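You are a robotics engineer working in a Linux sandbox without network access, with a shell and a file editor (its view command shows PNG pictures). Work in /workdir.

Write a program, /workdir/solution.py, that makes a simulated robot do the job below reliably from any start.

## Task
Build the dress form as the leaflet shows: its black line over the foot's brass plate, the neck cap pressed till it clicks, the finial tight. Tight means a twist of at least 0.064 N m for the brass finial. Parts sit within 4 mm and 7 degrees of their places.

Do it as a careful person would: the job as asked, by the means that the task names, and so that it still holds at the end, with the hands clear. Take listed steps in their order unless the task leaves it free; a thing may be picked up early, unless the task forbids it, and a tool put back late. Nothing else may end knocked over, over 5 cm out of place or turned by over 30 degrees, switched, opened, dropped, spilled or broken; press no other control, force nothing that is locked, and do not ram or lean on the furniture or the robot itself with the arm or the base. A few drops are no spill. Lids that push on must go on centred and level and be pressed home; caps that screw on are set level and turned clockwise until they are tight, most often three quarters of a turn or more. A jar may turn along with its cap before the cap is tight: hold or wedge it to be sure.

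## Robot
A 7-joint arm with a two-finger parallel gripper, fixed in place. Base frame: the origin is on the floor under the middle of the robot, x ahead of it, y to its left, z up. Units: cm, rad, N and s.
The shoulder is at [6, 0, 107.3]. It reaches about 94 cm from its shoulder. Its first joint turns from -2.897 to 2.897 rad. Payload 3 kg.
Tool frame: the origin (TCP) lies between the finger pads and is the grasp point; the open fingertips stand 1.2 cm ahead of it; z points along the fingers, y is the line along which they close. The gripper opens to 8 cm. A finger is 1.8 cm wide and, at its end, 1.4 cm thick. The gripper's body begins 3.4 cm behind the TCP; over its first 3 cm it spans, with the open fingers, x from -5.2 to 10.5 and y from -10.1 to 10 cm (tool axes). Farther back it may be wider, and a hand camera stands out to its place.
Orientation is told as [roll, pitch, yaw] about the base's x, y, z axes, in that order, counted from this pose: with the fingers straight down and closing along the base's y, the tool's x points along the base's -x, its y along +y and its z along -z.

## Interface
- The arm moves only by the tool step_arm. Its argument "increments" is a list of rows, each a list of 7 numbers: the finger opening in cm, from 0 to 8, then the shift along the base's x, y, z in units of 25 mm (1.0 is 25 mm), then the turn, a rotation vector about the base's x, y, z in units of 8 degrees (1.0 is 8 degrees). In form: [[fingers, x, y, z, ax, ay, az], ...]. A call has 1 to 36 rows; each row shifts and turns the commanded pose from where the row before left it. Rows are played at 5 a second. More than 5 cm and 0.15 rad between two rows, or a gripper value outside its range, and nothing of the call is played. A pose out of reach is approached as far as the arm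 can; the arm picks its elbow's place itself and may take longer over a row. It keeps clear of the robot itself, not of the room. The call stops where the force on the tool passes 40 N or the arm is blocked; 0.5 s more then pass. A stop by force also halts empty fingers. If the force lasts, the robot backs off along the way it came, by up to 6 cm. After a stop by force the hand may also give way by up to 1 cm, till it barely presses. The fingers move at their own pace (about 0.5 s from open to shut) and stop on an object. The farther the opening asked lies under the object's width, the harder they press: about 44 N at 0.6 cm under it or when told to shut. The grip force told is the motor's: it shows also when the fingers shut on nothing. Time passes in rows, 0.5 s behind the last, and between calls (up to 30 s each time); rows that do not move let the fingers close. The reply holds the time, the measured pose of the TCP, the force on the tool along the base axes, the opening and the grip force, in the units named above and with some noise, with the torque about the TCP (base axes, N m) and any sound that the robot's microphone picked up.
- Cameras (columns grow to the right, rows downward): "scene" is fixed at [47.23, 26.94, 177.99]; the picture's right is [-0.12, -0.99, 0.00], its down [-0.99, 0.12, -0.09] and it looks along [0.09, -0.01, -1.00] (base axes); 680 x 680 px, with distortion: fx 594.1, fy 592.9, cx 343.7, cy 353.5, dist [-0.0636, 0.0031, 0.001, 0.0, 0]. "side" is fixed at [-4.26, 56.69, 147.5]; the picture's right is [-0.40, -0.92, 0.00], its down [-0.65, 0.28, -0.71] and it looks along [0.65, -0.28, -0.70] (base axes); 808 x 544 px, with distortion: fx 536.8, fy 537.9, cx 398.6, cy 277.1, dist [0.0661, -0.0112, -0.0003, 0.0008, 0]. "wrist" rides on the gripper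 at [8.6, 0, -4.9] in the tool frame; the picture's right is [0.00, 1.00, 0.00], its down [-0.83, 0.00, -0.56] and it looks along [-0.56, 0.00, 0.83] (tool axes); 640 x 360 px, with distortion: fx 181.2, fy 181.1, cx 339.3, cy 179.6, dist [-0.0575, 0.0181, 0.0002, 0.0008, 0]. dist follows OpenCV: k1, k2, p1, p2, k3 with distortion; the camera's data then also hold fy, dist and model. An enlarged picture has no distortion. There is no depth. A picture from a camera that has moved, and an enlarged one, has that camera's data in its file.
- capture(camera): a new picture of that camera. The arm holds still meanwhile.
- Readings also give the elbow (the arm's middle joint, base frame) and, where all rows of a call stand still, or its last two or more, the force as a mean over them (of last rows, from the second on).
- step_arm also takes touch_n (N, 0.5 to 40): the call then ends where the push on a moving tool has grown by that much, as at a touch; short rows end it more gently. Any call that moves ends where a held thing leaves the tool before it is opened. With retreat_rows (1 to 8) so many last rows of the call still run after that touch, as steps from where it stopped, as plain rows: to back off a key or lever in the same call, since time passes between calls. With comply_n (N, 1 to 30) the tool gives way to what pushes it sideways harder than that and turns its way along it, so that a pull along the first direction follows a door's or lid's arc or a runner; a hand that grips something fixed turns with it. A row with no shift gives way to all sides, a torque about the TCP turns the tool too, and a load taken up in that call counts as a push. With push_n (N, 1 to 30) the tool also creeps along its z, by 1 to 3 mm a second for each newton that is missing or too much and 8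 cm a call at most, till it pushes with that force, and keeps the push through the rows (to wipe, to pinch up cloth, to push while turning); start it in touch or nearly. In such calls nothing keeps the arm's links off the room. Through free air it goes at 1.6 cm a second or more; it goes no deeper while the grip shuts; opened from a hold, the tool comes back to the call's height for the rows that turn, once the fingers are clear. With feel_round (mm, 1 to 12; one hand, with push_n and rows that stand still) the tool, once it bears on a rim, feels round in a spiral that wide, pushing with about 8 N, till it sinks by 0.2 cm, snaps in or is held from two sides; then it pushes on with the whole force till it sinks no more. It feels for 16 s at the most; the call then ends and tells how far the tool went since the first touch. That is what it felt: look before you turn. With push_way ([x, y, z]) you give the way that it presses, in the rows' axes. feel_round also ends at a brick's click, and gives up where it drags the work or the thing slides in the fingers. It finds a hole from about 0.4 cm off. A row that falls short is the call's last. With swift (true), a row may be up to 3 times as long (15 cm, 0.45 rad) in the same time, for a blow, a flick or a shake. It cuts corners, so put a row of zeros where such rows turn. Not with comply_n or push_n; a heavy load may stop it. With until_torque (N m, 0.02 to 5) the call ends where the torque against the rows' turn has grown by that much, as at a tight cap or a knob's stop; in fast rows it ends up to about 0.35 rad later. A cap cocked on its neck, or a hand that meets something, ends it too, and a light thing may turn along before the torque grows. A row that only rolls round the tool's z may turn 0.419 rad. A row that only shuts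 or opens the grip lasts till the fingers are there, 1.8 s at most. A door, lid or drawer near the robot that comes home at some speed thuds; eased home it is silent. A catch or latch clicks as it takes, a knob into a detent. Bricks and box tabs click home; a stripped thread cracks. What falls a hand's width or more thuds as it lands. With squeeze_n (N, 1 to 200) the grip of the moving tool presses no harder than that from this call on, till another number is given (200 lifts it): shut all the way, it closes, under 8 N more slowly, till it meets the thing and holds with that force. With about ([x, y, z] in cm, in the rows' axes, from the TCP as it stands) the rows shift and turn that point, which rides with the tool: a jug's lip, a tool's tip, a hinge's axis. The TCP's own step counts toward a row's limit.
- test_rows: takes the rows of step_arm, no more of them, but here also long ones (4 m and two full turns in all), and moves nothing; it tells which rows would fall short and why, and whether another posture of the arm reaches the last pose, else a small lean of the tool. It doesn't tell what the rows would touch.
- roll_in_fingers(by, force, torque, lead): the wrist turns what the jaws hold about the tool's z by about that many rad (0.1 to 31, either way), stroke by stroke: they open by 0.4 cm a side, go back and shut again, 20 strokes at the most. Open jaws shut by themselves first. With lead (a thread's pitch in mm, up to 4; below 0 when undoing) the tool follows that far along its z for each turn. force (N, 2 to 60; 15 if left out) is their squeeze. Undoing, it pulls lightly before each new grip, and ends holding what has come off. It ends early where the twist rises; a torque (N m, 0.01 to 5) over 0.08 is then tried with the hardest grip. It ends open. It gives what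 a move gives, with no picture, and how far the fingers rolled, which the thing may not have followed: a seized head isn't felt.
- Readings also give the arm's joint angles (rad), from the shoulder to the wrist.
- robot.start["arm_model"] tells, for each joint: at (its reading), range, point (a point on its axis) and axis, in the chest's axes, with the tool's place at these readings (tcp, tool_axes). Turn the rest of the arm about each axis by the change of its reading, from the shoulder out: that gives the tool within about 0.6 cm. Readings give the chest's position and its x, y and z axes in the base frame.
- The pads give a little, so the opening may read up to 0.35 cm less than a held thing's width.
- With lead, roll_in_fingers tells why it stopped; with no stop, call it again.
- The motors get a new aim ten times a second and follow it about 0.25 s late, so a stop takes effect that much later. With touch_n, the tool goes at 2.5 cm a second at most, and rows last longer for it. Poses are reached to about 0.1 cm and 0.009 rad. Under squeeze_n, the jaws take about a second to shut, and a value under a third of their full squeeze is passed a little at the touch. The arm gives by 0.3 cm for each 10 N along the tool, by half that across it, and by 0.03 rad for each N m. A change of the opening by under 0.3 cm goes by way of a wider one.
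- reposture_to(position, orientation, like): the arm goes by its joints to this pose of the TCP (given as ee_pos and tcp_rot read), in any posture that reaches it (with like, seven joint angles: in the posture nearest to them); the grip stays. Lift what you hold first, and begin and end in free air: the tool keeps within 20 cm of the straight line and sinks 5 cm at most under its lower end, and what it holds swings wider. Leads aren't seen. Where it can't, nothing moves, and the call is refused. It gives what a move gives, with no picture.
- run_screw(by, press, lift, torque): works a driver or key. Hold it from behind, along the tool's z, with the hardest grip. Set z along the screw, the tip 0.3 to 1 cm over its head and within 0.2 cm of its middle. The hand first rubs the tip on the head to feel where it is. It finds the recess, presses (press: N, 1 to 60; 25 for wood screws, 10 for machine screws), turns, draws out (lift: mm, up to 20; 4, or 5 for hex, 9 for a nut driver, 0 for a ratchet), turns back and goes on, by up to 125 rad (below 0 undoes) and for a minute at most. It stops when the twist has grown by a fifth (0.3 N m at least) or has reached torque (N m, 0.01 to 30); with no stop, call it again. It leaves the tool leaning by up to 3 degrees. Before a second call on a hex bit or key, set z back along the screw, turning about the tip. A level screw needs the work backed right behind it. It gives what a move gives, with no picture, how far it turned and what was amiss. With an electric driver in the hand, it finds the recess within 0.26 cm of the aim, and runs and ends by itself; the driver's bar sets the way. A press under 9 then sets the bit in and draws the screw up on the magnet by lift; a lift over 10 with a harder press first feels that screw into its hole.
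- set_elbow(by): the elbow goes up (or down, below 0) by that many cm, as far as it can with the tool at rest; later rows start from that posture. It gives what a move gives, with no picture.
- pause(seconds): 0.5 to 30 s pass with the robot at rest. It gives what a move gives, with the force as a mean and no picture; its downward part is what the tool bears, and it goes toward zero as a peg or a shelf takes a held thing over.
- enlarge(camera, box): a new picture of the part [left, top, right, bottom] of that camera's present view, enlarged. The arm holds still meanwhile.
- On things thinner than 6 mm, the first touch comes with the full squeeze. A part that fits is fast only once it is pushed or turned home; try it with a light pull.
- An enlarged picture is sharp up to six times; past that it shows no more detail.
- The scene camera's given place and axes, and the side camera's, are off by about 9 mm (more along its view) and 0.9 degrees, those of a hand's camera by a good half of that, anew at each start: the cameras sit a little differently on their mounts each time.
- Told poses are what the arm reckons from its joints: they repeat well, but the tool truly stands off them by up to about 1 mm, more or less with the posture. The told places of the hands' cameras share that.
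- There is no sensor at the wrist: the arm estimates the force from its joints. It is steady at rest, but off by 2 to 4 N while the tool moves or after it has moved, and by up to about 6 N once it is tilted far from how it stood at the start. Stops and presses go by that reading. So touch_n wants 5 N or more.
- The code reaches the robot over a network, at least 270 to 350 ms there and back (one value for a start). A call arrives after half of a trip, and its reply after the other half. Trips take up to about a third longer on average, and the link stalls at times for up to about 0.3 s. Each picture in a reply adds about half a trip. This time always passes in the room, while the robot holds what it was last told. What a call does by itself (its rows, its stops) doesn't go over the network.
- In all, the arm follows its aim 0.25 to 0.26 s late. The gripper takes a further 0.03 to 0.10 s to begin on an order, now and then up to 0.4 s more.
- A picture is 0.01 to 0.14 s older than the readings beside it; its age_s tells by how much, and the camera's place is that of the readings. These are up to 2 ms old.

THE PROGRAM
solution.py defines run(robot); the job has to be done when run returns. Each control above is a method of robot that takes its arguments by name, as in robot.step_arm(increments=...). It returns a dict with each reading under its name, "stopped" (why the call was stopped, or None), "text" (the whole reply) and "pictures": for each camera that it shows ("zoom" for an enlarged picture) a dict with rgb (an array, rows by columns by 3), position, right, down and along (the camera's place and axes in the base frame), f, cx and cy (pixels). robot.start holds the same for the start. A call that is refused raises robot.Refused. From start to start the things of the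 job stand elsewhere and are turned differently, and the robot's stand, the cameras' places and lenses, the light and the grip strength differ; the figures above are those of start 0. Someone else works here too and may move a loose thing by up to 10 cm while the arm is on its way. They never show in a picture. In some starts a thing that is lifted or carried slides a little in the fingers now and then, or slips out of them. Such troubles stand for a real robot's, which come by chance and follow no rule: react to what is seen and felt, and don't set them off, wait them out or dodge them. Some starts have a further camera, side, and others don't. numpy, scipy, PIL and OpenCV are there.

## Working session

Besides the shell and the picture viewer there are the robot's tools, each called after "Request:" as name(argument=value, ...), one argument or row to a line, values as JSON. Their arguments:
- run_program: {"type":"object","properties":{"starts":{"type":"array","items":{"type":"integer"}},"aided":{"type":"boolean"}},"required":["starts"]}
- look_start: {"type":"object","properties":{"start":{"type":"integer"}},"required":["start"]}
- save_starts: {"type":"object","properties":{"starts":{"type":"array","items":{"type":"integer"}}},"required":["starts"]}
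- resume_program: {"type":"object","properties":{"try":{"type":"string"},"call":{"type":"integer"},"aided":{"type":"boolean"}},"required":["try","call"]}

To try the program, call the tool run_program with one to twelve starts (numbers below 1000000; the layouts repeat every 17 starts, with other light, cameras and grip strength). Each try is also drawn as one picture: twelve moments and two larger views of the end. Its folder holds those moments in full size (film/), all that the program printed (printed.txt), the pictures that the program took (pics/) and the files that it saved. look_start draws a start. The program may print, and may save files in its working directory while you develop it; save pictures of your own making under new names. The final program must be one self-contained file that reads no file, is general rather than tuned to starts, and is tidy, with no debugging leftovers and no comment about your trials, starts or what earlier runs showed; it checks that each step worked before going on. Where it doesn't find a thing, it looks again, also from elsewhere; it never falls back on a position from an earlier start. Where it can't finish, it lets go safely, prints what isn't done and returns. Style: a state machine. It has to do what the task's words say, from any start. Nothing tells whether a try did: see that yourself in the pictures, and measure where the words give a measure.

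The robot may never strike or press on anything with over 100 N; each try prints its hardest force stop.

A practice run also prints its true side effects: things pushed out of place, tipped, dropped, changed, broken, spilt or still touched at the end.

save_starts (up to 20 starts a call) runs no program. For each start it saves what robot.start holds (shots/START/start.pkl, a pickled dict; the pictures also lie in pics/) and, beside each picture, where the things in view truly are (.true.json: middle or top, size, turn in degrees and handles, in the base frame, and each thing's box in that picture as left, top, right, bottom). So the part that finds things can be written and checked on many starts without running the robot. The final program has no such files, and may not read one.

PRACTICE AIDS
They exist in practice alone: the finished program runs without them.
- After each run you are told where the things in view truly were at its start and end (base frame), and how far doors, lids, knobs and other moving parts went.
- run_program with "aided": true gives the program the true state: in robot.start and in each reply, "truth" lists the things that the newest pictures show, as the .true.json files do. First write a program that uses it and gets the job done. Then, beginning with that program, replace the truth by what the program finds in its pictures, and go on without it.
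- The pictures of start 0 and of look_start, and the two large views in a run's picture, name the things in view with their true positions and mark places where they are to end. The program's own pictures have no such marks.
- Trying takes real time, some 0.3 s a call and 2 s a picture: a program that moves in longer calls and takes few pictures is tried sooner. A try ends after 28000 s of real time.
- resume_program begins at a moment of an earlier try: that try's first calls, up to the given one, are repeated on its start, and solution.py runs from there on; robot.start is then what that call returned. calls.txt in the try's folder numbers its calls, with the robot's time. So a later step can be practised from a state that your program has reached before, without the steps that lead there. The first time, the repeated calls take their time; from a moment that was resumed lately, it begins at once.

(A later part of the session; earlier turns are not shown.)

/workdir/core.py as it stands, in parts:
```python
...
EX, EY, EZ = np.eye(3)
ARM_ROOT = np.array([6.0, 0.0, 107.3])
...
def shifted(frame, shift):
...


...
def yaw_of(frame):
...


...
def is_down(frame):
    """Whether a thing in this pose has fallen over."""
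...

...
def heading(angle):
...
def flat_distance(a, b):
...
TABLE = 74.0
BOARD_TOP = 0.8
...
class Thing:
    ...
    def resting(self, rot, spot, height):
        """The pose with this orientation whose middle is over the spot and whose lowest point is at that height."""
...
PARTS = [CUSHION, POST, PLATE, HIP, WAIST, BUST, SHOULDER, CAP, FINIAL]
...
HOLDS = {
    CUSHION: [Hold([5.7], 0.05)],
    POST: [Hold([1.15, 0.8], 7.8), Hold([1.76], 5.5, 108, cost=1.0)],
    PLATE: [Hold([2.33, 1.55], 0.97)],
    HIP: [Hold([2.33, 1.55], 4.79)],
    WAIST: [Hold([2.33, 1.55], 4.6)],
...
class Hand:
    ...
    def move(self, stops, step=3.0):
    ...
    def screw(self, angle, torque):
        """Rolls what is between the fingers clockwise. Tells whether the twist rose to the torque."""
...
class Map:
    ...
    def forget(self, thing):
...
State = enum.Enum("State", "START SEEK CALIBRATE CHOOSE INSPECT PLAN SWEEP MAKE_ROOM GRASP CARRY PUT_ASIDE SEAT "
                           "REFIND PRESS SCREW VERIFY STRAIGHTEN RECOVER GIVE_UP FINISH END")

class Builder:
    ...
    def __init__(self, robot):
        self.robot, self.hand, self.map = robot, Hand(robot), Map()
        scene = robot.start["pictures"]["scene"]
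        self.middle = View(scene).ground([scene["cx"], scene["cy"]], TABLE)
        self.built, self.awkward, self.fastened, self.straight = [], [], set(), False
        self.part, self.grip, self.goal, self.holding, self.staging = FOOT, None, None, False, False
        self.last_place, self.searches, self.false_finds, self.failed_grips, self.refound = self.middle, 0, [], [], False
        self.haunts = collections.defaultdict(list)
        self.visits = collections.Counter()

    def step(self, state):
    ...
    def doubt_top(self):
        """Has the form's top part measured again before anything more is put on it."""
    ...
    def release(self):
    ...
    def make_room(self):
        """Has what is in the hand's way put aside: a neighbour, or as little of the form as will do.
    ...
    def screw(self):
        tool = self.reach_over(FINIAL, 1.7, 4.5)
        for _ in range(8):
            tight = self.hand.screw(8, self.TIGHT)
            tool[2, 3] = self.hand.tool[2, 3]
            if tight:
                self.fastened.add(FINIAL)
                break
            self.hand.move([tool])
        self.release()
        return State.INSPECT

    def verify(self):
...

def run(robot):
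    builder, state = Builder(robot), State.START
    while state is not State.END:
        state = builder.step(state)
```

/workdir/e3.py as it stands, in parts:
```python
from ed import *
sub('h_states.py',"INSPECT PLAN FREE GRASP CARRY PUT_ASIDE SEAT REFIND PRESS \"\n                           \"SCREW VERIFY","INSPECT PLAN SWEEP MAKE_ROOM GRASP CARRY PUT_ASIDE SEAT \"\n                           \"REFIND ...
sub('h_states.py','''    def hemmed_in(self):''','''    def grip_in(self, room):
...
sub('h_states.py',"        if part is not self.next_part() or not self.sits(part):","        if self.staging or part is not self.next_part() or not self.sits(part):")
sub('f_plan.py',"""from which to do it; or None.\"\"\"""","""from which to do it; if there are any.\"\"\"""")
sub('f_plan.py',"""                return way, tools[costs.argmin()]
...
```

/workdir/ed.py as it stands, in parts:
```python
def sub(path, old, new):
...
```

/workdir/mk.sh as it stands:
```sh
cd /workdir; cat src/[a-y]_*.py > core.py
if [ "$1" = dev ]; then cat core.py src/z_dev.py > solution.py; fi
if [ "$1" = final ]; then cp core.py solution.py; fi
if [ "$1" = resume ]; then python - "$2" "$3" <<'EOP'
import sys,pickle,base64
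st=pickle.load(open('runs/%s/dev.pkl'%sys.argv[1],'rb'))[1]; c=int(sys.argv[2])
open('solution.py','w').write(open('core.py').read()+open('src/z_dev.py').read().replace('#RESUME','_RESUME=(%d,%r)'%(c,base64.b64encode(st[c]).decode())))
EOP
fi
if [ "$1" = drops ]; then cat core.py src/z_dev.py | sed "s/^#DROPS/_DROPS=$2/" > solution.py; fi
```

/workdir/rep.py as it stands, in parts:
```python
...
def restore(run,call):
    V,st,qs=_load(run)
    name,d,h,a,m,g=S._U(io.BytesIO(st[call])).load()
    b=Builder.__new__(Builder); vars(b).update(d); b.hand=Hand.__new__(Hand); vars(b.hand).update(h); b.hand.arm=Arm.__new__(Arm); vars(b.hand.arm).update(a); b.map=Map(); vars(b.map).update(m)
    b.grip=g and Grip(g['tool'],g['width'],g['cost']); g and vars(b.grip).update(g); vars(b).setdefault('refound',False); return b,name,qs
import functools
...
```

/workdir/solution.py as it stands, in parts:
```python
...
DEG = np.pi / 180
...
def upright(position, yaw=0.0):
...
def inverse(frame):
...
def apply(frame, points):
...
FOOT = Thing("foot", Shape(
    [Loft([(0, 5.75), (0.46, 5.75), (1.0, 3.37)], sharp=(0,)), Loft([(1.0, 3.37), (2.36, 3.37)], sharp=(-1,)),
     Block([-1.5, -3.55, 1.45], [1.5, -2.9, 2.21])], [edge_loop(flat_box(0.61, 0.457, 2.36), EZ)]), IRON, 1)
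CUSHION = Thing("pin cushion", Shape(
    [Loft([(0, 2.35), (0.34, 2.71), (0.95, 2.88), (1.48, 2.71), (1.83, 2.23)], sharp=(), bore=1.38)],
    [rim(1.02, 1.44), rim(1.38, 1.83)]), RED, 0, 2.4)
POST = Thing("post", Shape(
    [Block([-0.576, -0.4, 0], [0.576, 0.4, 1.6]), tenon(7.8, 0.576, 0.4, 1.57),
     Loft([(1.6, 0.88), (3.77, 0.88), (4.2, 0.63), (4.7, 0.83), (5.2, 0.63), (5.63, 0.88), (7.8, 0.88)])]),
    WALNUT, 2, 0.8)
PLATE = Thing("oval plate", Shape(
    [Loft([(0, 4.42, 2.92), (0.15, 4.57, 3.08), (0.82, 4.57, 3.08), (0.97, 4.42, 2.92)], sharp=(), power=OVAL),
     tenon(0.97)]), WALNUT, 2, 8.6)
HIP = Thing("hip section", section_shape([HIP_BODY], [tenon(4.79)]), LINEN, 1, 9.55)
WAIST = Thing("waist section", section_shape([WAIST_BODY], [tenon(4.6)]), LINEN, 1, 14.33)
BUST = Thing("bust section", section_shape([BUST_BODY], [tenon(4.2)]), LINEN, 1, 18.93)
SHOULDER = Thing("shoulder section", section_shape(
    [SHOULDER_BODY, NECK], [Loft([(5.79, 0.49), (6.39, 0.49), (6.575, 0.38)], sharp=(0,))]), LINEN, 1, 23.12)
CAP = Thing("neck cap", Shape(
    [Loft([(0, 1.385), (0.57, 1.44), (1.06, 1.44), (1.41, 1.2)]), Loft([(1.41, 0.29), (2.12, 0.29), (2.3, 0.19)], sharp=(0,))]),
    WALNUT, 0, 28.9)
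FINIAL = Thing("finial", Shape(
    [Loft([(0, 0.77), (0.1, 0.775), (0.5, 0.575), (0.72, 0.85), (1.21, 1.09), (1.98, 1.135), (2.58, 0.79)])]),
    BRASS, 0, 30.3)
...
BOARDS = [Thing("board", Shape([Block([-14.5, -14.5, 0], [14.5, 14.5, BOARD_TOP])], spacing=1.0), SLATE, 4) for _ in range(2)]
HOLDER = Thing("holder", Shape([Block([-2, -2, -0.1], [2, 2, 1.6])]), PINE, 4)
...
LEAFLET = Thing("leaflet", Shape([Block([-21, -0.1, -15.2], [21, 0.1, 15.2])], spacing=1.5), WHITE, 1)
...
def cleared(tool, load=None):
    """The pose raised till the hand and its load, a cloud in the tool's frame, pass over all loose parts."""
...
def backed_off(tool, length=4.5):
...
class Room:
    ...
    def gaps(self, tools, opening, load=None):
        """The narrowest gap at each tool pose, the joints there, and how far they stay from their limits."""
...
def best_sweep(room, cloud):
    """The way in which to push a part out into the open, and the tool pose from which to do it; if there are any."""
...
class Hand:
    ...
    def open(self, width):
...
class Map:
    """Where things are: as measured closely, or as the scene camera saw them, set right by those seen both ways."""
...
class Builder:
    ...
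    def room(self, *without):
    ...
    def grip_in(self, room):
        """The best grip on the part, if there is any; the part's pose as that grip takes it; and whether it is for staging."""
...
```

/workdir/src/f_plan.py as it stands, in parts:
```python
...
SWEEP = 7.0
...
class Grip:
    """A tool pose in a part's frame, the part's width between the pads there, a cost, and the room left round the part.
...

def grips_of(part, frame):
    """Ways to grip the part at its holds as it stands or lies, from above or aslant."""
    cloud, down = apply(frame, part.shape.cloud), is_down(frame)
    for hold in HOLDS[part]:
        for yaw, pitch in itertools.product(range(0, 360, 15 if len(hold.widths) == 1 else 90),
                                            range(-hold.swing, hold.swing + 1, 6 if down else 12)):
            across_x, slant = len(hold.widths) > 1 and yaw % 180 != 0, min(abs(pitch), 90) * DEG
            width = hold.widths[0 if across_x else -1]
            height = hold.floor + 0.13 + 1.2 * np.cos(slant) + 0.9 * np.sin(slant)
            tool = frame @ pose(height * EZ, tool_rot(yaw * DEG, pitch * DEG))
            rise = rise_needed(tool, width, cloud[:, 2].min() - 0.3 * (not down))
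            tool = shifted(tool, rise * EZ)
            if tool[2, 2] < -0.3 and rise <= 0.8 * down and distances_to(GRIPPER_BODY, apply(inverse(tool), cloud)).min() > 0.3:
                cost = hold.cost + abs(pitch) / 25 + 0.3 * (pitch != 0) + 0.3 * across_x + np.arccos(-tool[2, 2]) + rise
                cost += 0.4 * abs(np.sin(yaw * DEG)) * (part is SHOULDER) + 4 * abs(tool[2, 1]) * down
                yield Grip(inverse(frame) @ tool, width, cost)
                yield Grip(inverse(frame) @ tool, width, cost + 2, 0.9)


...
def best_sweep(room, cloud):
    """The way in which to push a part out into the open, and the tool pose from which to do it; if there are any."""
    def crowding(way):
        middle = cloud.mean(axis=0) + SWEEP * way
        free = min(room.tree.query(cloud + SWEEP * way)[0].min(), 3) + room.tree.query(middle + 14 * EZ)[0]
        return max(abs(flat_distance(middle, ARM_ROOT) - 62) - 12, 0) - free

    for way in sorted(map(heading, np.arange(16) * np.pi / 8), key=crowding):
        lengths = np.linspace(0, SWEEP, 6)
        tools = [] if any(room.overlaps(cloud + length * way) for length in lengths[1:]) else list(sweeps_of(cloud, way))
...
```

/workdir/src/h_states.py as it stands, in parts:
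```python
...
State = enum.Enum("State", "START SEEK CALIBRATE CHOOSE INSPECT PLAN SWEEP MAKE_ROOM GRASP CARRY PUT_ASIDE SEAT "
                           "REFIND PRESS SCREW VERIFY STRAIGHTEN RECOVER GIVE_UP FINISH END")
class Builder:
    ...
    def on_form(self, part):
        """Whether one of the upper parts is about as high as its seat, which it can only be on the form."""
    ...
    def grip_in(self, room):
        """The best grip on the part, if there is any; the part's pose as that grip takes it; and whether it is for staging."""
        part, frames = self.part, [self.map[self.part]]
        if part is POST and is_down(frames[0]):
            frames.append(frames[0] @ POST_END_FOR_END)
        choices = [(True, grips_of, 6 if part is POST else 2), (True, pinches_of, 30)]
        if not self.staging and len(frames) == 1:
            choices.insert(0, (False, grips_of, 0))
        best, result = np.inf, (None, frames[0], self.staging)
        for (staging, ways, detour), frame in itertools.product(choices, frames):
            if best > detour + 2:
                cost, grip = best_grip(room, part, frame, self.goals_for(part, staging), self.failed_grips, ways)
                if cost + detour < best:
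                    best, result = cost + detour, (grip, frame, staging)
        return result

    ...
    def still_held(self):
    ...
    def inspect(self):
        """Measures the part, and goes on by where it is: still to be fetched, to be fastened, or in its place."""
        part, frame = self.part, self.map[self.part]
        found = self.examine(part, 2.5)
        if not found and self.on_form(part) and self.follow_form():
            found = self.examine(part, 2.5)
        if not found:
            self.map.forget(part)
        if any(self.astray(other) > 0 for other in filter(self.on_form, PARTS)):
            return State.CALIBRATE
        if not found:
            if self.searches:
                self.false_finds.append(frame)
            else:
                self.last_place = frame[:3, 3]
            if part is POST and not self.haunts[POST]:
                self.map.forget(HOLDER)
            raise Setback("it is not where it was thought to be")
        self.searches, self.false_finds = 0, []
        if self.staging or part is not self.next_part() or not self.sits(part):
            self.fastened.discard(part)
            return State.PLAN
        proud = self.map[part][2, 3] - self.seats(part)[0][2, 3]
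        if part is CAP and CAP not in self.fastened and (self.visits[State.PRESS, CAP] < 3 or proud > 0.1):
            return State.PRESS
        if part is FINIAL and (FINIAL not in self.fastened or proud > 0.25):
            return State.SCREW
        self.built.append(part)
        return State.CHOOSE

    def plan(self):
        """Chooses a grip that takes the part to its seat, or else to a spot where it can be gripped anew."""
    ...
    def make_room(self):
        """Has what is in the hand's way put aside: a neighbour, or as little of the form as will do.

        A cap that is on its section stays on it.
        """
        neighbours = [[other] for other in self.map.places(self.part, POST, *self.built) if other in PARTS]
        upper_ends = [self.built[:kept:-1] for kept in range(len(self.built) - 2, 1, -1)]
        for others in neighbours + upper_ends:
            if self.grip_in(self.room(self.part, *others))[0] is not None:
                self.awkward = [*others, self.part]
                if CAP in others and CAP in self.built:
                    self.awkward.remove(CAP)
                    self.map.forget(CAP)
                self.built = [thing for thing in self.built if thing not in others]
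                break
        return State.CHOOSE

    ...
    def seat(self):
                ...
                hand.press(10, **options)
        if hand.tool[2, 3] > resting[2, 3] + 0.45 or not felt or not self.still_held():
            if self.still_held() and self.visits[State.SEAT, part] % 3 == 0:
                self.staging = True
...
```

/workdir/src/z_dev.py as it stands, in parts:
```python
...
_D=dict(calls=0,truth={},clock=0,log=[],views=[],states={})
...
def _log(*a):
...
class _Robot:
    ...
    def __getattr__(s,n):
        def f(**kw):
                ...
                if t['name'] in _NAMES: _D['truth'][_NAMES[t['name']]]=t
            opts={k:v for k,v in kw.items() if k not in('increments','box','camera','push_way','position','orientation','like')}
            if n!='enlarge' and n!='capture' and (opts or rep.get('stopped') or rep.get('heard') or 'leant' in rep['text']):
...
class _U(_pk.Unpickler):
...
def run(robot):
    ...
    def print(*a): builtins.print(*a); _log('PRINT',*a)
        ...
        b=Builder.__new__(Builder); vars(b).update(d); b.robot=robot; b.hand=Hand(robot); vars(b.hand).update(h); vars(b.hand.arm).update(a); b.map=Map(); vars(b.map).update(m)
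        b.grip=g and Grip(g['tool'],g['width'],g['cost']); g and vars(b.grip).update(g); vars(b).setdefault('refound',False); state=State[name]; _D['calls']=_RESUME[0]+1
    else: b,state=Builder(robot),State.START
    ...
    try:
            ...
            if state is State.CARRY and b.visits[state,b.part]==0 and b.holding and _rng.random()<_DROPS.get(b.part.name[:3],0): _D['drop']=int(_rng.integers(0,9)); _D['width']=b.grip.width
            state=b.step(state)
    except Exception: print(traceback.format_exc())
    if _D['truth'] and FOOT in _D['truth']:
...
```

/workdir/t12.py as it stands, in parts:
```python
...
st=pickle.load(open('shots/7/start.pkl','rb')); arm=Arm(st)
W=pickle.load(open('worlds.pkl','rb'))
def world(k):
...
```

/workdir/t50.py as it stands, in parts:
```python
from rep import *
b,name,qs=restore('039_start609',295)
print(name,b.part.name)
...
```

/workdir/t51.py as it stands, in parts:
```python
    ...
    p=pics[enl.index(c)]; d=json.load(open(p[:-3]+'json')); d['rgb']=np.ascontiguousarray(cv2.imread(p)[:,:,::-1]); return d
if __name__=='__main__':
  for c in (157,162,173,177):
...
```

```bash
cd /workdir && sh mk.sh dev && cat > t53.py <<'EOF'
from rep import *
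import time
W=pickle.load(open('worlds.pkl','rb'))
b,name,qs=restore('039_start609',295)
def setup(plate):
    w=W[707%17]
    m=Map(); m.measured[LEAFLET]=w['leaflet']
    for B,f in zip(BOARDS,w['boards']): m.measured[B]=f
    def put(t,x,y,z,yaw): m.measured[t]=upright([x,y,z],yaw*DEG)
    put(FOOT,50.5,40.8,74,-72); put(CUSHION,50.5,40.8,76.4,0); put(POST,50.5,40.8,74.8,-72); put(HOLDER,33,48.6,74.8,-45)
    put(PLATE,*plate); put(HIP,79.3,17.6,74.8,-51); put(WAIST,25.1,40.9,74.8,-96); put(BUST,43.3,23.8,74,-136); put(SHOULDER,25.4,72,74.8,69); put(CAP,60.8,.4,74.8,0); put(FINIAL,63.2,28.5,74.8,0)
    b.map=m; b.built=[FOOT,CUSHION,POST]; b.part=PLATE; b.staging=False; b.awkward=[]; b.failed_grips=[]
if __name__=='__main__':
    setup((40.8,75.2,73.8,146))
    print(b.map[LEAFLET][:3,3], apply(b.map[LEAFLET],[[-21,0,-15.2],[21,0,-15.2],[-21,0,15.2]]))
    part=PLATE; frame=b.map[part]; room=b.room(part)
    print(b.grip_in(room)[0])
    for ways in (grips_of,pinches_of):
        gs=list(ways(part,frame)); tools=[frame@g.tool for g in gs]
        for g,t in zip(gs,tools):
            load=apply(inverse(g.tool),part.shape.cloud)
            ga,_,sp=room.gaps([t,backed_off(t),cleared(backed_off(t)),cleared(t,load)],g.opening)
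            if sp[0]>0: print(ways.__name__,round(g.pitch/DEG),g.width,t[:3,2],ga,sp, b.room(part,LEAFLET).gaps([t],g.opening)[0])
    way,start=best_sweep(room,apply(frame,part.shape.cloud)); print(way,start)
EOF
python t53.py; cp final_040.py solution.py
```

```text
[63.28 54.57 87.11] [[ 43.01  64.07  74.04]
 [ 72.71  34.36  73.88]
 [ 53.86  74.77 100.34]]
None
grips_of 12 2.33 [ 0.12  0.17 -0.98] [0. 0. 0. 0.] [0.22 0.43 0.47 0.37] [1.]
grips_of 12 2.33 [ 0.12  0.17 -0.98] [0. 0. 0. 0.] [0.22 0.43 0.47 0.37] [1.]
grips_of 24 2.33 [ 0.23  0.34 -0.91] [0.  0.  0.4 0. ] [0.53 0.7  0.78 0.68] [0.6]
grips_of 24 2.33 [ 0.23  0.34 -0.91] [0.  0.  0.4 0. ] [0.53 0.7  0.78 0.68] [0.6]
grips_of 36 2.33 [ 0.33  0.49 -0.81] [0.   0.13 1.   0.3 ] [0.55 0.65 0.69 0.76] [0.27]
grips_of 36 2.33 [ 0.33  0.49 -0.81] [0.   0.13 1.   0.3 ] [0.55 0.65 0.69 0.76] [0.27]
grips_of 48 2.33 [ 0.42  0.62 -0.67] [-0.28  0.    1.    0.68] [0.39 0.31 0.35 0.48] [-0.28]
grips_of 48 2.33 [ 0.42  0.62 -0.67] [-0.28  0.    1.    0.68] [0.39 0.31 0.35 0.48] [-0.28]
grips_of -24 2.33 [ 0.23  0.34 -0.91] [0. 0. 0. 0.] [0.53 0.7  0.78 0.68] [0.2]
grips_of -24 2.33 [ 0.23  0.34 -0.91] [0. 0. 0. 0.] [0.53 0.7  0.78 0.68] [0.2]
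grips_of -12 2.33 [ 0.12  0.17 -0.98] [0. 0. 0. 0.] [0.22 0.43 0.47 0.37] [1.]
grips_of -12 2.33 [ 0.12  0.17 -0.98] [0. 0. 0. 0.] [0.22 0.43 0.47 0.37] [1.]
[0. 1. 0.] [[ 0.58  0.5   0.64 40.79]
 [ 0.33 -0.87  0.37 72.08]
 [ 0.74  0.   -0.67 77.87]
 [ 0.    0.    0.    1.  ]]
```

```bash
cd /workdir && rm -rf src_bak9 && cp -r src src_bak9 && cat ed.py && python - <<'EOF'
from ed import sub
sub('f_plan.py','''def grips_of(part, frame):
    """Ways to grip the part at its holds as it stands or lies, from above or aslant."""
    cloud, down = apply(frame, part.shape.cloud), is_down(frame)
    for hold in HOLDS[part]:
        for yaw, pitch in itertools.product(range(0, 360, 15 if len(hold.widths) == 1 else 90),
                                            range(-hold.swing, hold.swing + 1, 6 if down else 12)):
            across_x, slant = len(hold.widths) > 1 and yaw % 180 != 0, min(abs(pitch), 90) * DEG
            width = hold.widths[0 if across_x else -1]
''','''def grips_of(part, frame, askew=False):
    """Ways to grip the part at its holds as it stands or lies, from above or aslant. Askew, a tenon is pinched by its corners."""
    cloud, down = apply(frame, part.shape.cloud), is_down(frame)
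    for hold in HOLDS[part]:
        square = len(hold.widths) > 1
        yaws = [yaw for yaw in range(0, 360, 15) if askew == (square and yaw % 90 != 0)]
        for yaw, pitch in itertools.product(yaws, range(-hold.swing, hold.swing + 1, 6 if down else 12)):
            across_x, slant = square and yaw % 180 != 0, min(abs(pitch), 90) * DEG
            width = np.abs(heading(yaw * DEG))[1::-1] @ hold.widths if square else hold.widths[0]
''')
sub('f_plan.py','''                yield Grip(inverse(frame) @ tool, width, cost)
                yield Grip(inverse(frame) @ tool, width, cost + 2, 0.9)
''','''                yield Grip(inverse(frame) @ tool, width, cost, pinch=askew)
                yield Grip(inverse(frame) @ tool, width, cost + 2, 0.9, pinch=askew)
''')
sub('h_states.py','''        choices = [(True, grips_of, 6 if part is POST else 2), (True, pinches_of, 30)]
''','''        choices = [(True, grips_of, 6 if part is POST else 2), (True, pinches_of, 30)]
        if not is_down(frames[0]):
            choices.append((True, functools.partial(grips_of, askew=True), 40))
''')
sub('f_plan.py','''    def crowding(way):
        middle = cloud.mean(axis=0) + SWEEP * way
        free = min(room.tree.query(cloud + SWEEP * way)[0].min(), 3) + room.tree.query(middle + 14 * EZ)[0]
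        return max(abs(flat_distance(middle, ARM_ROOT) - 62) - 12, 0) - free

    for way in sorted(map(heading, np.arange(16) * np.pi / 8), key=crowding):
''','''    def unhandy(shift):
        return max(abs(flat_distance(cloud.mean(axis=0) + shift, ARM_ROOT) - 62) - 12, 0)

    def crowding(way):
        moved = cloud + SWEEP * way
        return unhandy(SWEEP * way) - min(room.tree.query(moved)[0].min(), 3) - room.tree.query(moved.mean(axis=0) + 14 * EZ)[0]

    ways = [way for way in map(heading, np.arange(16) * np.pi / 8) if unhandy(SWEEP * way) <= max(unhandy(0) + 0.5, 6)]
    for way in sorted(ways, key=crowding):
''')
EOF
sh mk.sh dev; cat > t54.py <<'EOF'
from t53 import *
setup((40.8,75.2,73.8,146)); t=time.time()
room=b.room(PLATE); g,f,st=b.grip_in(room); print(g and (g.width,g.pitch/DEG,g.pinch,g.cost,(f@g.tool).round(2)),st,time.time()-t)
if g: print(room.gaps([f@g.tool,backed_off(f@g.tool)],g.opening)[::2])
print(best_sweep(room,apply(f,PLATE.shape.cloud)))
EOF
python t54.py; cat t13.py | head -40; nproc
```

```text
def sub(path, old, new):
    path='/workdir/src/'+path; s=open(path).read()
    assert s.count(old)==1, (s.count(old),path,old)
    open(path,'w').write(s.replace(old,new))
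def block(path, start, end, new):
    path='/workdir/src/'+path; s=open(path).read()
    a=s.index(start); b=s.index(end,a) if end else len(s)
    open(path,'w').write(s[:a]+new+s[b:])
(np.float64(2.7435743110038047), np.float64(24.000000000000004), True, np.float64(1.9788790204786402), array([[ 0.9 ,  0.19,  0.4 , 40.8 ],
       [ 0.17, -0.98,  0.08, 75.2 ],
       [ 0.41,  0.  , -0.91, 76.36],
       [ 0.  ,  0.  ,  0.  ,  1.  ]])) True 2.133185863494873
(array([0.76, 1.  ]), array([0.23, 0.44]))
(None, None)
from data import *
np.set_printoptions(precision=2,suppress=True,linewidth=200)
st=pickle.load(open('shots/7/start.pkl','rb')); arm=Arm(st)
W=pickle.load(open('worlds.pkl','rb'))
for k,name in [(0,'shoulder'),(1,'hip'),(3,'cap'),(4,'shoulder'),(8,'cap'),(16,'finial'),(6,'finial'),(15,'cap')]:
    w=W[k]; pl={t:w[n] for n,t in TH.items()}; fx=[(LEAFLET.shape,w['leaflet']),(HOLDER,w['post'])]+[(BOARD.shape,b) for b in w['boards']]
    F=w['foot']; part=TH[name]
    def pol(T): 
        p=T[:3,3]; return 'r %.1f az %.1f z %.1f yaw-az %.0f tilt %.0f'%(flat_distance(p,ARM_ROOT),azimuth_of(p)/DEG,p[2],wrap(yaw_of(T)-azimuth_of(p))/DEG,tilt_of(T)/DEG)
    print('=====',k,name,pol(pl[part]),'| foot',pol(F),'d',round(flat_distance(F[:3,3],pl[part][:3,3]),1))
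    lf=cKDTree(apply(w['leaflet'],LEAFLET.shape.cloud)).query(pl[part][:3,3])[0]; print('leaflet',round(lf,1))
    for staged in (False,True):
        pl={t:w[n] for n,t in TH.items()}
        if staged:
            for p in PARTS[:PARTS.index(part)]: pl[p]=F@upright([0,0,p.seat])
        room=Room(arm,fx+[(t.shape,f) for t,f in pl.items() if t is not part])
        gs=[g for g in grips_of(part) if (pl[part]@g.tool)[2,2]<-0.3]
        tools=[pl[part]@g.tool for g in gs]
        gap,j,sp=room.gaps(tools,gs[0].opening); gap2,j2,sp2=room.gaps([backed_off(t) for t in tools],gs[0].opening)
        ok=np.minimum(gap,gap2); s=np.minimum(sp,sp2)
        print(' staged',staged,'n',len(gs),'reach',(s>0.04).sum(),'clear',((s>0.04)&(ok>0.1)).sum(), 'best',[(round(ok[i],2),round(s[i],2),round(np.arcsin(gs[i].tool[2,0])/DEG)) for i in np.argsort(-ok)[:5]])
2
```

```bash
cd /workdir && python - <<'EOF'
from ed import sub
sub('h_states.py','''        if hand.tool[2, 3] > resting[2, 3] + 0.45 or not felt or not self.still_held():
''','''        if hand.tool[2, 3] > resting[2, 3] + (0.19 if part is FINIAL else 0.45) or not felt or not self.still_held():
''')
sub('h_states.py','''            return State.SCREW
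        self.built.append(part)
''','''            return State.SCREW
        if part is SHOULDER:
            self.fastened.discard(CAP)
        self.built.append(part)
''')
sub('h_states.py','''        A cap that is on its section stays on it.
''','''        A cap that is on its section stays on it, and is pressed again once the section is back.
''')
sub('h_states.py','''        if part is FINIAL and (FINIAL not in self.fastened or proud > 0.25):
            return State.SCREW
''','''        if part is FINIAL and self.rolled and proud > 0.4:
            return State.UNDO
        if part is FINIAL and (FINIAL not in self.fastened or proud > 0.25):
            return State.SCREW
''')
EOF
grep -n "proud\|moved \[.*-0\.[3-6]" runs/03[56]*/log.txt | grep finial | awk -F'moved' '{print $2}' | cut -c1-22 | tr '\n' ' '; python - <<'EOF'
import pickle,sys
sys.path.insert(0,'/workdir')
from rep import *
import glob
# measured proudness of the finial before and after screwing
for f in sorted(glob.glob('/workdir/runs/03[569]_*/dev.pkl')):
    run=f.split('/')[-2]
    try: V,st,qs=pickle.load(open(f,'rb'))
    except Exception as e: continue
    out=[]
    for c in sorted(st):
        b,name,_=restore(run,c)
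        if b.part is FINIAL and name in('SCREW','VERIFY','CHOOSE') and FINIAL in b.map and CAP in b.map and b.on_form(FINIAL):
            out.append('%s %.2f'%(name,b.map[FINIAL][2,3]-b.map[CAP][2,3]-1.4))
    print(run,out[:3])
EOF
```

```text
 [ 0.08 -0.19 -0.48]    [ 0.02 -0.46 -0.31]    [-0.03 -0.17 -0.47]    [ 0.25 -0.09 -0.4 ]    [-0.08 -0.02 -0.34]    [ 0.03 -0.14 -0.41]    [ 0.06 -0.15 -0.49]    [ 0.09 -0.17 -0.41]    [ 0.03 -0.17 -0.51]    [ 0.06 -0.07 -0.51]    [-0.03 -0.17 -0.45]    [-0.02  0.   -0.34]    [ 0.   -0.22 -0.47]    [-0.02 -0.04 -0.33]    [ 0.12 -0.1  -0.45]    [ 0.26 -0.31 -0.29]    [-0.08 -0.15 -0.56]    [-0.03 -0.02 -0.47]    [ 0.13 -0.08 -0.32]    [ 0.17 -0.15 -0.45]    [ 0.09 -0.18 -0.43]    [ 0.03 -0.01 -0.47]    [ 0.09 -0.02 -0.48]    [-0.12 -0.06 -0.3 ]    [-0.06 -0.13 -0.43]    [ 0.05 -0.18 -0.47]    [-0.04 -0.13 -0.31]    [-0.01 -0.   -0.54]    [ 0.06 -0.14 -0.48]    [-0.04 -0.16 -0.49]    [ 0.07 -0.14 -0.53]   035_start512 ['SCREW 0.68', 'VERIFY 0.05', 'VERIFY 0.04']
035_start513 ['SCREW 0.64', 'VERIFY 0.05', 'VERIFY 0.02']
035_start514 ['SCREW 0.64', 'VERIFY 0.05', 'VERIFY 0.03']
035_start515 ['SCREW 0.62', 'VERIFY 0.02', 'VERIFY 0.04']
035_start516 ['SCREW 0.62', 'VERIFY 0.03', 'VERIFY 0.03']
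035_start517 ['SCREW 0.61', 'VERIFY 0.01', 'VERIFY 0.01']
035_start518 ['SCREW 0.62', 'VERIFY -0.05', 'VERIFY 0.01']
035_start519 ['SCREW 0.69', 'VERIFY 0.08', 'VERIFY 0.05']
035_start520 ['SCREW 0.64', 'VERIFY 0.04', 'VERIFY 0.05']
035_start521 ['SCREW 0.65', 'VERIFY 0.01', 'VERIFY 0.04']
035_start522 ['SCREW 0.62', 'VERIFY 0.05', 'VERIFY 0.01']
035_start523 ['SCREW 0.63', 'VERIFY 0.01', 'VERIFY -0.02']
036_start524 ['SCREW 0.61', 'VERIFY -0.01', 'VERIFY 0.02']
036_start525 ['SCREW 0.62', 'VERIFY 0.05', 'VERIFY 0.04']
036_start526 ['SCREW 0.65', 'VERIFY 0.06', 'VERIFY 0.07']
036_start527 []
036_start528 ['SCREW 0.61', 'VERIFY 0.02', 'VERIFY 0.04']
036_start529 ['SCREW 0.63', 'VERIFY -0.01', 'VERIFY 0.01']
036_start530 ['SCREW 0.62', 'VERIFY 0.02', 'VERIFY 0.03']
036_start531 ['SCREW 0.65', 'VERIFY 0.02', 'VERIFY 0.04']
036_start532 ['SCREW 0.67', 'VERIFY 0.00', 'VERIFY 0.01']
036_start533 ['SCREW 0.63', 'VERIFY 0.01', 'VERIFY 0.01']
036_start534 ['SCREW 0.62', 'VERIFY 0.01', 'VERIFY 0.05']
036_start535 ['SCREW 0.68', 'VERIFY 0.06', 'VERIFY 0.06']
039_start600 ['SCREW 0.65', 'VERIFY 0.06', 'VERIFY 0.07']
039_start601 []
039_start602 ['SCREW 0.65', 'VERIFY 0.03', 'VERIFY 0.04']
039_start603 ['SCREW 0.64', 'VERIFY 0.02', 'VERIFY 0.00']
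039_start604 ['SCREW 0.63', 'VERIFY -0.04', 'VERIFY -0.04']
039_start605 ['SCREW 0.63', 'VERIFY 0.03', 'VERIFY 0.04']
039_start606 ['SCREW 0.62', 'VERIFY 0.06', 'VERIFY 0.01']
039_start607 ['SCREW 0.62', 'VERIFY 0.00', 'VERIFY 0.02']
039_start608 ['SCREW 0.64', 'VERIFY 0.02', 'VERIFY 0.04']
039_start609 []
039_start610 ['SCREW 0.66', 'VERIFY 0.08', 'VERIFY 0.07']
039_start611 ['SCREW 0.65', 'VERIFY 0.05', 'VERIFY 0.04']
```

```bash
cd /workdir && python - <<'EOF'
from ed import sub
sub('h_states.py','''        if part is FINIAL and self.rolled and proud > 0.4:
            return State.UNDO
''','''        if part is FINIAL and self.spun and proud > 0.45:
            return State.TAKE_OFF
''')
sub('h_states.py','"REFIND PRESS SCREW VERIFY','"REFIND PRESS SCREW TAKE_OFF VERIFY')
sub('h_states.py','''        self.built, self.awkward, self.fastened, self.straight = [], [], set(), False
''','''        self.built, self.awkward, self.fastened, self.spun, self.straight = [], [], set(), False, False
''')
sub('h_states.py','''            tight = self.hand.screw(8, self.TIGHT)
            tool[2, 3] = self.hand.tool[2, 3]
            if tight:
                self.fastened.add(FINIAL)
                break
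            self.hand.move([tool])
        self.release()
        return State.INSPECT
''','''            self.spun = not self.hand.screw(8, self.TIGHT)
            tool[2, 3] = self.hand.tool[2, 3]
            if not self.spun:
                self.fastened.add(FINIAL)
                break
            self.hand.move([tool])
        self.release()
        return State.INSPECT

    def take_off(self):
        """The finial has spun without going down: it is put aside, and the cap is pressed before it goes on again."""
        self.spun, self.awkward = False, [FINIAL]
        self.fastened.discard(CAP)
        self.doubt_top()
        return State.CHOOSE
''')
sub('z_dev.py',"vars(b).setdefault('refound',False); state","vars(b).setdefault('refound',False); vars(b).setdefault('spun',False); state")
sub('z_dev.py','''            state=b.step(state)
''','''            state=_hook(b,state)
''')
sub('z_dev.py','''def run(robot):
    import io,traceback''','''_HOOKS=()
#HOOKS
def _hook(b,state):
    if 'nopress' in _HOOKS and state is State.PRESS and not _D.get('skipped'):
        _D['skipped']=True; b.fastened.add(CAP); _log('HOOK press skipped, clicked so far:',b.hand.clicked); return State.INSPECT
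    if 'miss' in _HOOKS and state is State.SEAT and b.part is FINIAL and b.visits[state,FINIAL]==_D.get('missat',0):
        seats=b.seats; b.seats=lambda p:[shifted(s,0.42*EX) for s in seats(p)]; _log('HOOK finial aimed aside')
        try: return b.step(state)
        finally: del b.seats
    if 'rebuild' in _HOOKS and state is State.PLAN and b.part is FINIAL and not _D.get('rebuilt'):
        _D['rebuilt']=True; b.awkward=[SHOULDER]; b.map.forget(CAP); b.built=b.built[:-2]; _log('HOOK rebuild'); return State.CHOOSE
    return b.step(state)
def run(robot):
    import io,traceback''')
EOF
cat >> mk.sh <<'EOF'
if [ -n "$HOOKS" ]; then sed -i "s/^#HOOKS/_HOOKS=$HOOKS/" solution.py; fi
EOF
sed -i "s/vars(b).setdefault('refound',False); return/vars(b).setdefault('refound',False); vars(b).setdefault('spun',False); return/" rep.py
sh mk.sh dev; awk 'length>130' core.py
cat > t55.py <<'EOF'
from t53 import *
import sys,collections
rng=np.random.default_rng(int(sys.argv[1]))
TH={'foot':FOOT,'cushion':CUSHION,'post':POST,'plate':PLATE,'hip':HIP,'waist':WAIST,'bust':BUST,'shoulder':SHOULDER,'cap':CAP,'finial':FINIAL}
t0=time.time(); n=collections.Counter()
while time.time()-t0<float(sys.argv[2]):
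    k=int(rng.integers(17)); w=W[k]; nm=rng.choice([x for x in TH if x not in('foot','post')]); part=TH[nm]
    m=Map(); m.measured[LEAFLET]=w['leaflet']; m.measured[HOLDER]=w['post']
    for B,f in zip(BOARDS,w['boards']): m.measured[B]=f
    for x,t in TH.items(): m.measured[t]=w[x]
    b.built=[FOOT]+PARTS[:PARTS.index(part)]
    for p in b.built[1:]: m.measured[p]=w['foot']@upright([0,0,p.seat])
    f=shifted(w[nm],rng.uniform(4,10)*heading(rng.uniform(0,6.3))); f=upright(f[:3,3],yaw_of(f))
    on=any(np.abs(apply(inverse(B),f[:3,3])[:2]).max()<14.5 for B in w['boards']); f[2,3]=TABLE+BOARD_TOP*on
    m.measured[part]=f; b.map=m; b.part=part; b.staging=False; b.awkward=[]; b.failed_grips=[]
    if b.room(part,*BOARDS).tree.query(apply(f,part.shape.cloud))[0].min()<1.0: continue
    under=apply(inverse(w['leaflet']),f[:3,3])
    if abs(under[0])<22 and under[1]>0: continue
    room=b.room(part); g,fr,st=b.grip_in(room)
    kind='direct' if g and not st else 'staged' if g and not g.pinch else ('askew' if g.width<3 and part not in(CAP,FINIAL) else 'pinch') if g else None
    if kind is None:
        way,_=best_sweep(room,apply(f,part.shape.cloud)); kind='sweep' if way is not None else 'room' if (b.make_room() and b.awkward) else 'NONE'
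    n[kind]+=1
    if kind not in('direct','staged'): print(k,nm,kind,'r %.0f'%flat_distance(f[:3,3],ARM_ROOT),'leaflet %.0f'%cKDTree(apply(w['leaflet'],LEAFLET.shape.cloud)).query(f[:3,3])[0],f[:3,3].round(1),round(yaw_of(f)/DEG),flush=True)
print(n)
EOF
mkdir -p off && cp solution.py off/ && (OMP_NUM_THREADS=1 python t55.py 1 150 > o1.txt 2>&1 & OMP_NUM_THREADS=1 python t55.py 2 150 > o2.txt 2>&1; wait); cat o1.txt o2.txt; cp final_040.py solution.py; grep -n "== .*PLAN finial\|== .*PRESS" runs/039_start60[2-8]/log.txt | cut -c1-90
```

```text
4 cap sweep r 65 leaflet 3 [53.2 45.  74. ] -14
1 hip NONE r 92 leaflet 25 [94.3 25.9 74. ] 6
4 shoulder NONE r 93 leaflet 17 [13.7 92.2 74. ] 178
15 cap room r 73 leaflet 4 [61.2 47.8 74. ] 40
Counter({'direct': 41, 'NONE': 2, 'sweep': 1, 'room': 1})
4 cushion pinch r 53 leaflet 25 [11.3 52.6 74. ] 152
0 finial NONE r 90 leaflet 15 [93.9 18.4 74.8] -8
8 cap pinch r 75 leaflet 6 [59.7 51.8 74. ] 39
15 cap room r 70 leaflet 7 [55.3 49.6 74. ] 40
Counter({'direct': 55, 'pinch': 2, 'NONE': 1, 'staged': 1, 'room': 1})
runs/039_start602/log.txt:296:== #484 t=940 real 1185 PRESS neck cap  j3 -0.20 dq 0.19 
runs/039_start602/log.txt:305:== #502 t=974 real 1217 PLAN finial  j3 0.13 dq 0.12 
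runs/039_start603/log.txt:317:== #487 t=955 real 1183 PRESS neck cap  j3 0.13 dq 0.14 
runs/039_start603/log.txt:326:== #505 t=990 real 1215 PLAN finial  j3 0.01 dq 0.00 
runs/039_start604/log.txt:258:== #418 t=770 real 934 PRESS neck cap  j3 0.07 dq 0.07 
runs/039_start604/log.txt:267:== #445 t=816 real 973 PLAN finial  j3 0.08 dq 0.02 
runs/039_start605/log.txt:224:== #333 t=683 real 874 PRESS neck cap  j3 0.07 dq 0.07 
runs/039_start605/log.txt:233:== #351 t=717 real 906 PLAN finial  j3 0.18 dq 0.17 
runs/039_start605/log.txt:255:== #390 t=796 real 988 PLAN finial  j3 0.00 dq 0.01 
runs/039_start606/log.txt:215:== #345 t=692 real 868 PRESS neck cap  j3 0.02 dq 0.02 
runs/039_start606/log.txt:224:== #361 t=725 real 902 PLAN finial  j3 -0.10 dq 0.11 
runs/039_start607/log.txt:248:== #393 t=763 real 906 PRESS neck cap  j3 0.01 dq 0.02 
runs/039_start607/log.txt:257:== #409 t=795 real 938 PLAN finial  j3 0.03 dq 0.02 
runs/039_start608/log.txt:25:== #64 t=130 real 169 PLAN finial staging j3 0.13 dq 0.13 
runs/039_start608/log.txt:263:== #466 t=888 real 1047 PRESS neck cap  j3 -0.04 dq 0.04 
runs/039_start608/log.txt:272:== #490 t=930 real 1084 PLAN finial  j3 -0.14 dq 0.13 
```

```bash
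cd /workdir && python - <<'EOF'
import json
from ed import sub
plan={602:'nopress',604:'nopress',603:'miss',605:'miss',606:'rebuild',607:'rebuild'}
d={round(json.load(open(f'runs/039_start{s}/pics/000_scene.json'))['position'][0],1).__repr__()+'_'+round(json.load(open(f'runs/039_start{s}/pics/000_scene.json'))['position'][1],1).__repr__():h for s,h in plan.items()}
print(d); open('hooks.txt','w').write(json.dumps(d))
sub('z_dev.py','''def _hook(b,state):
''','''def _hook(b,state):
    p=b.robot.start['pictures']['scene']['position']
    _HOOKS=[h for k,h in dict(globals()['_HOOKS']).items() if np.abs(np.array(k.split('_'),float)-p[:2]).max()<0.08]
''')
EOF
HOOKS="$(cat hooks.txt)" sh mk.sh dev; grep -n "^_HOOKS" solution.py; python -c "import solution"
```

```text
{'37.5_13.5': 'nopress', '68.3_44.0': 'nopress', '-0.8_19.2': 'miss', '37.3_40.0': 'miss', '41.6_-8.0': 'rebuild', '37.1_10.0': 'rebuild'}
2110:_HOOKS=()
2111:_HOOKS={"37.5_13.5": "nopress", "68.3_44.0": "nopress", "-0.8_19.2": "miss", "37.3_40.0": "miss", "41.6_-8.0": "rebuild", "37.1_10.0": "rebuild"}
```

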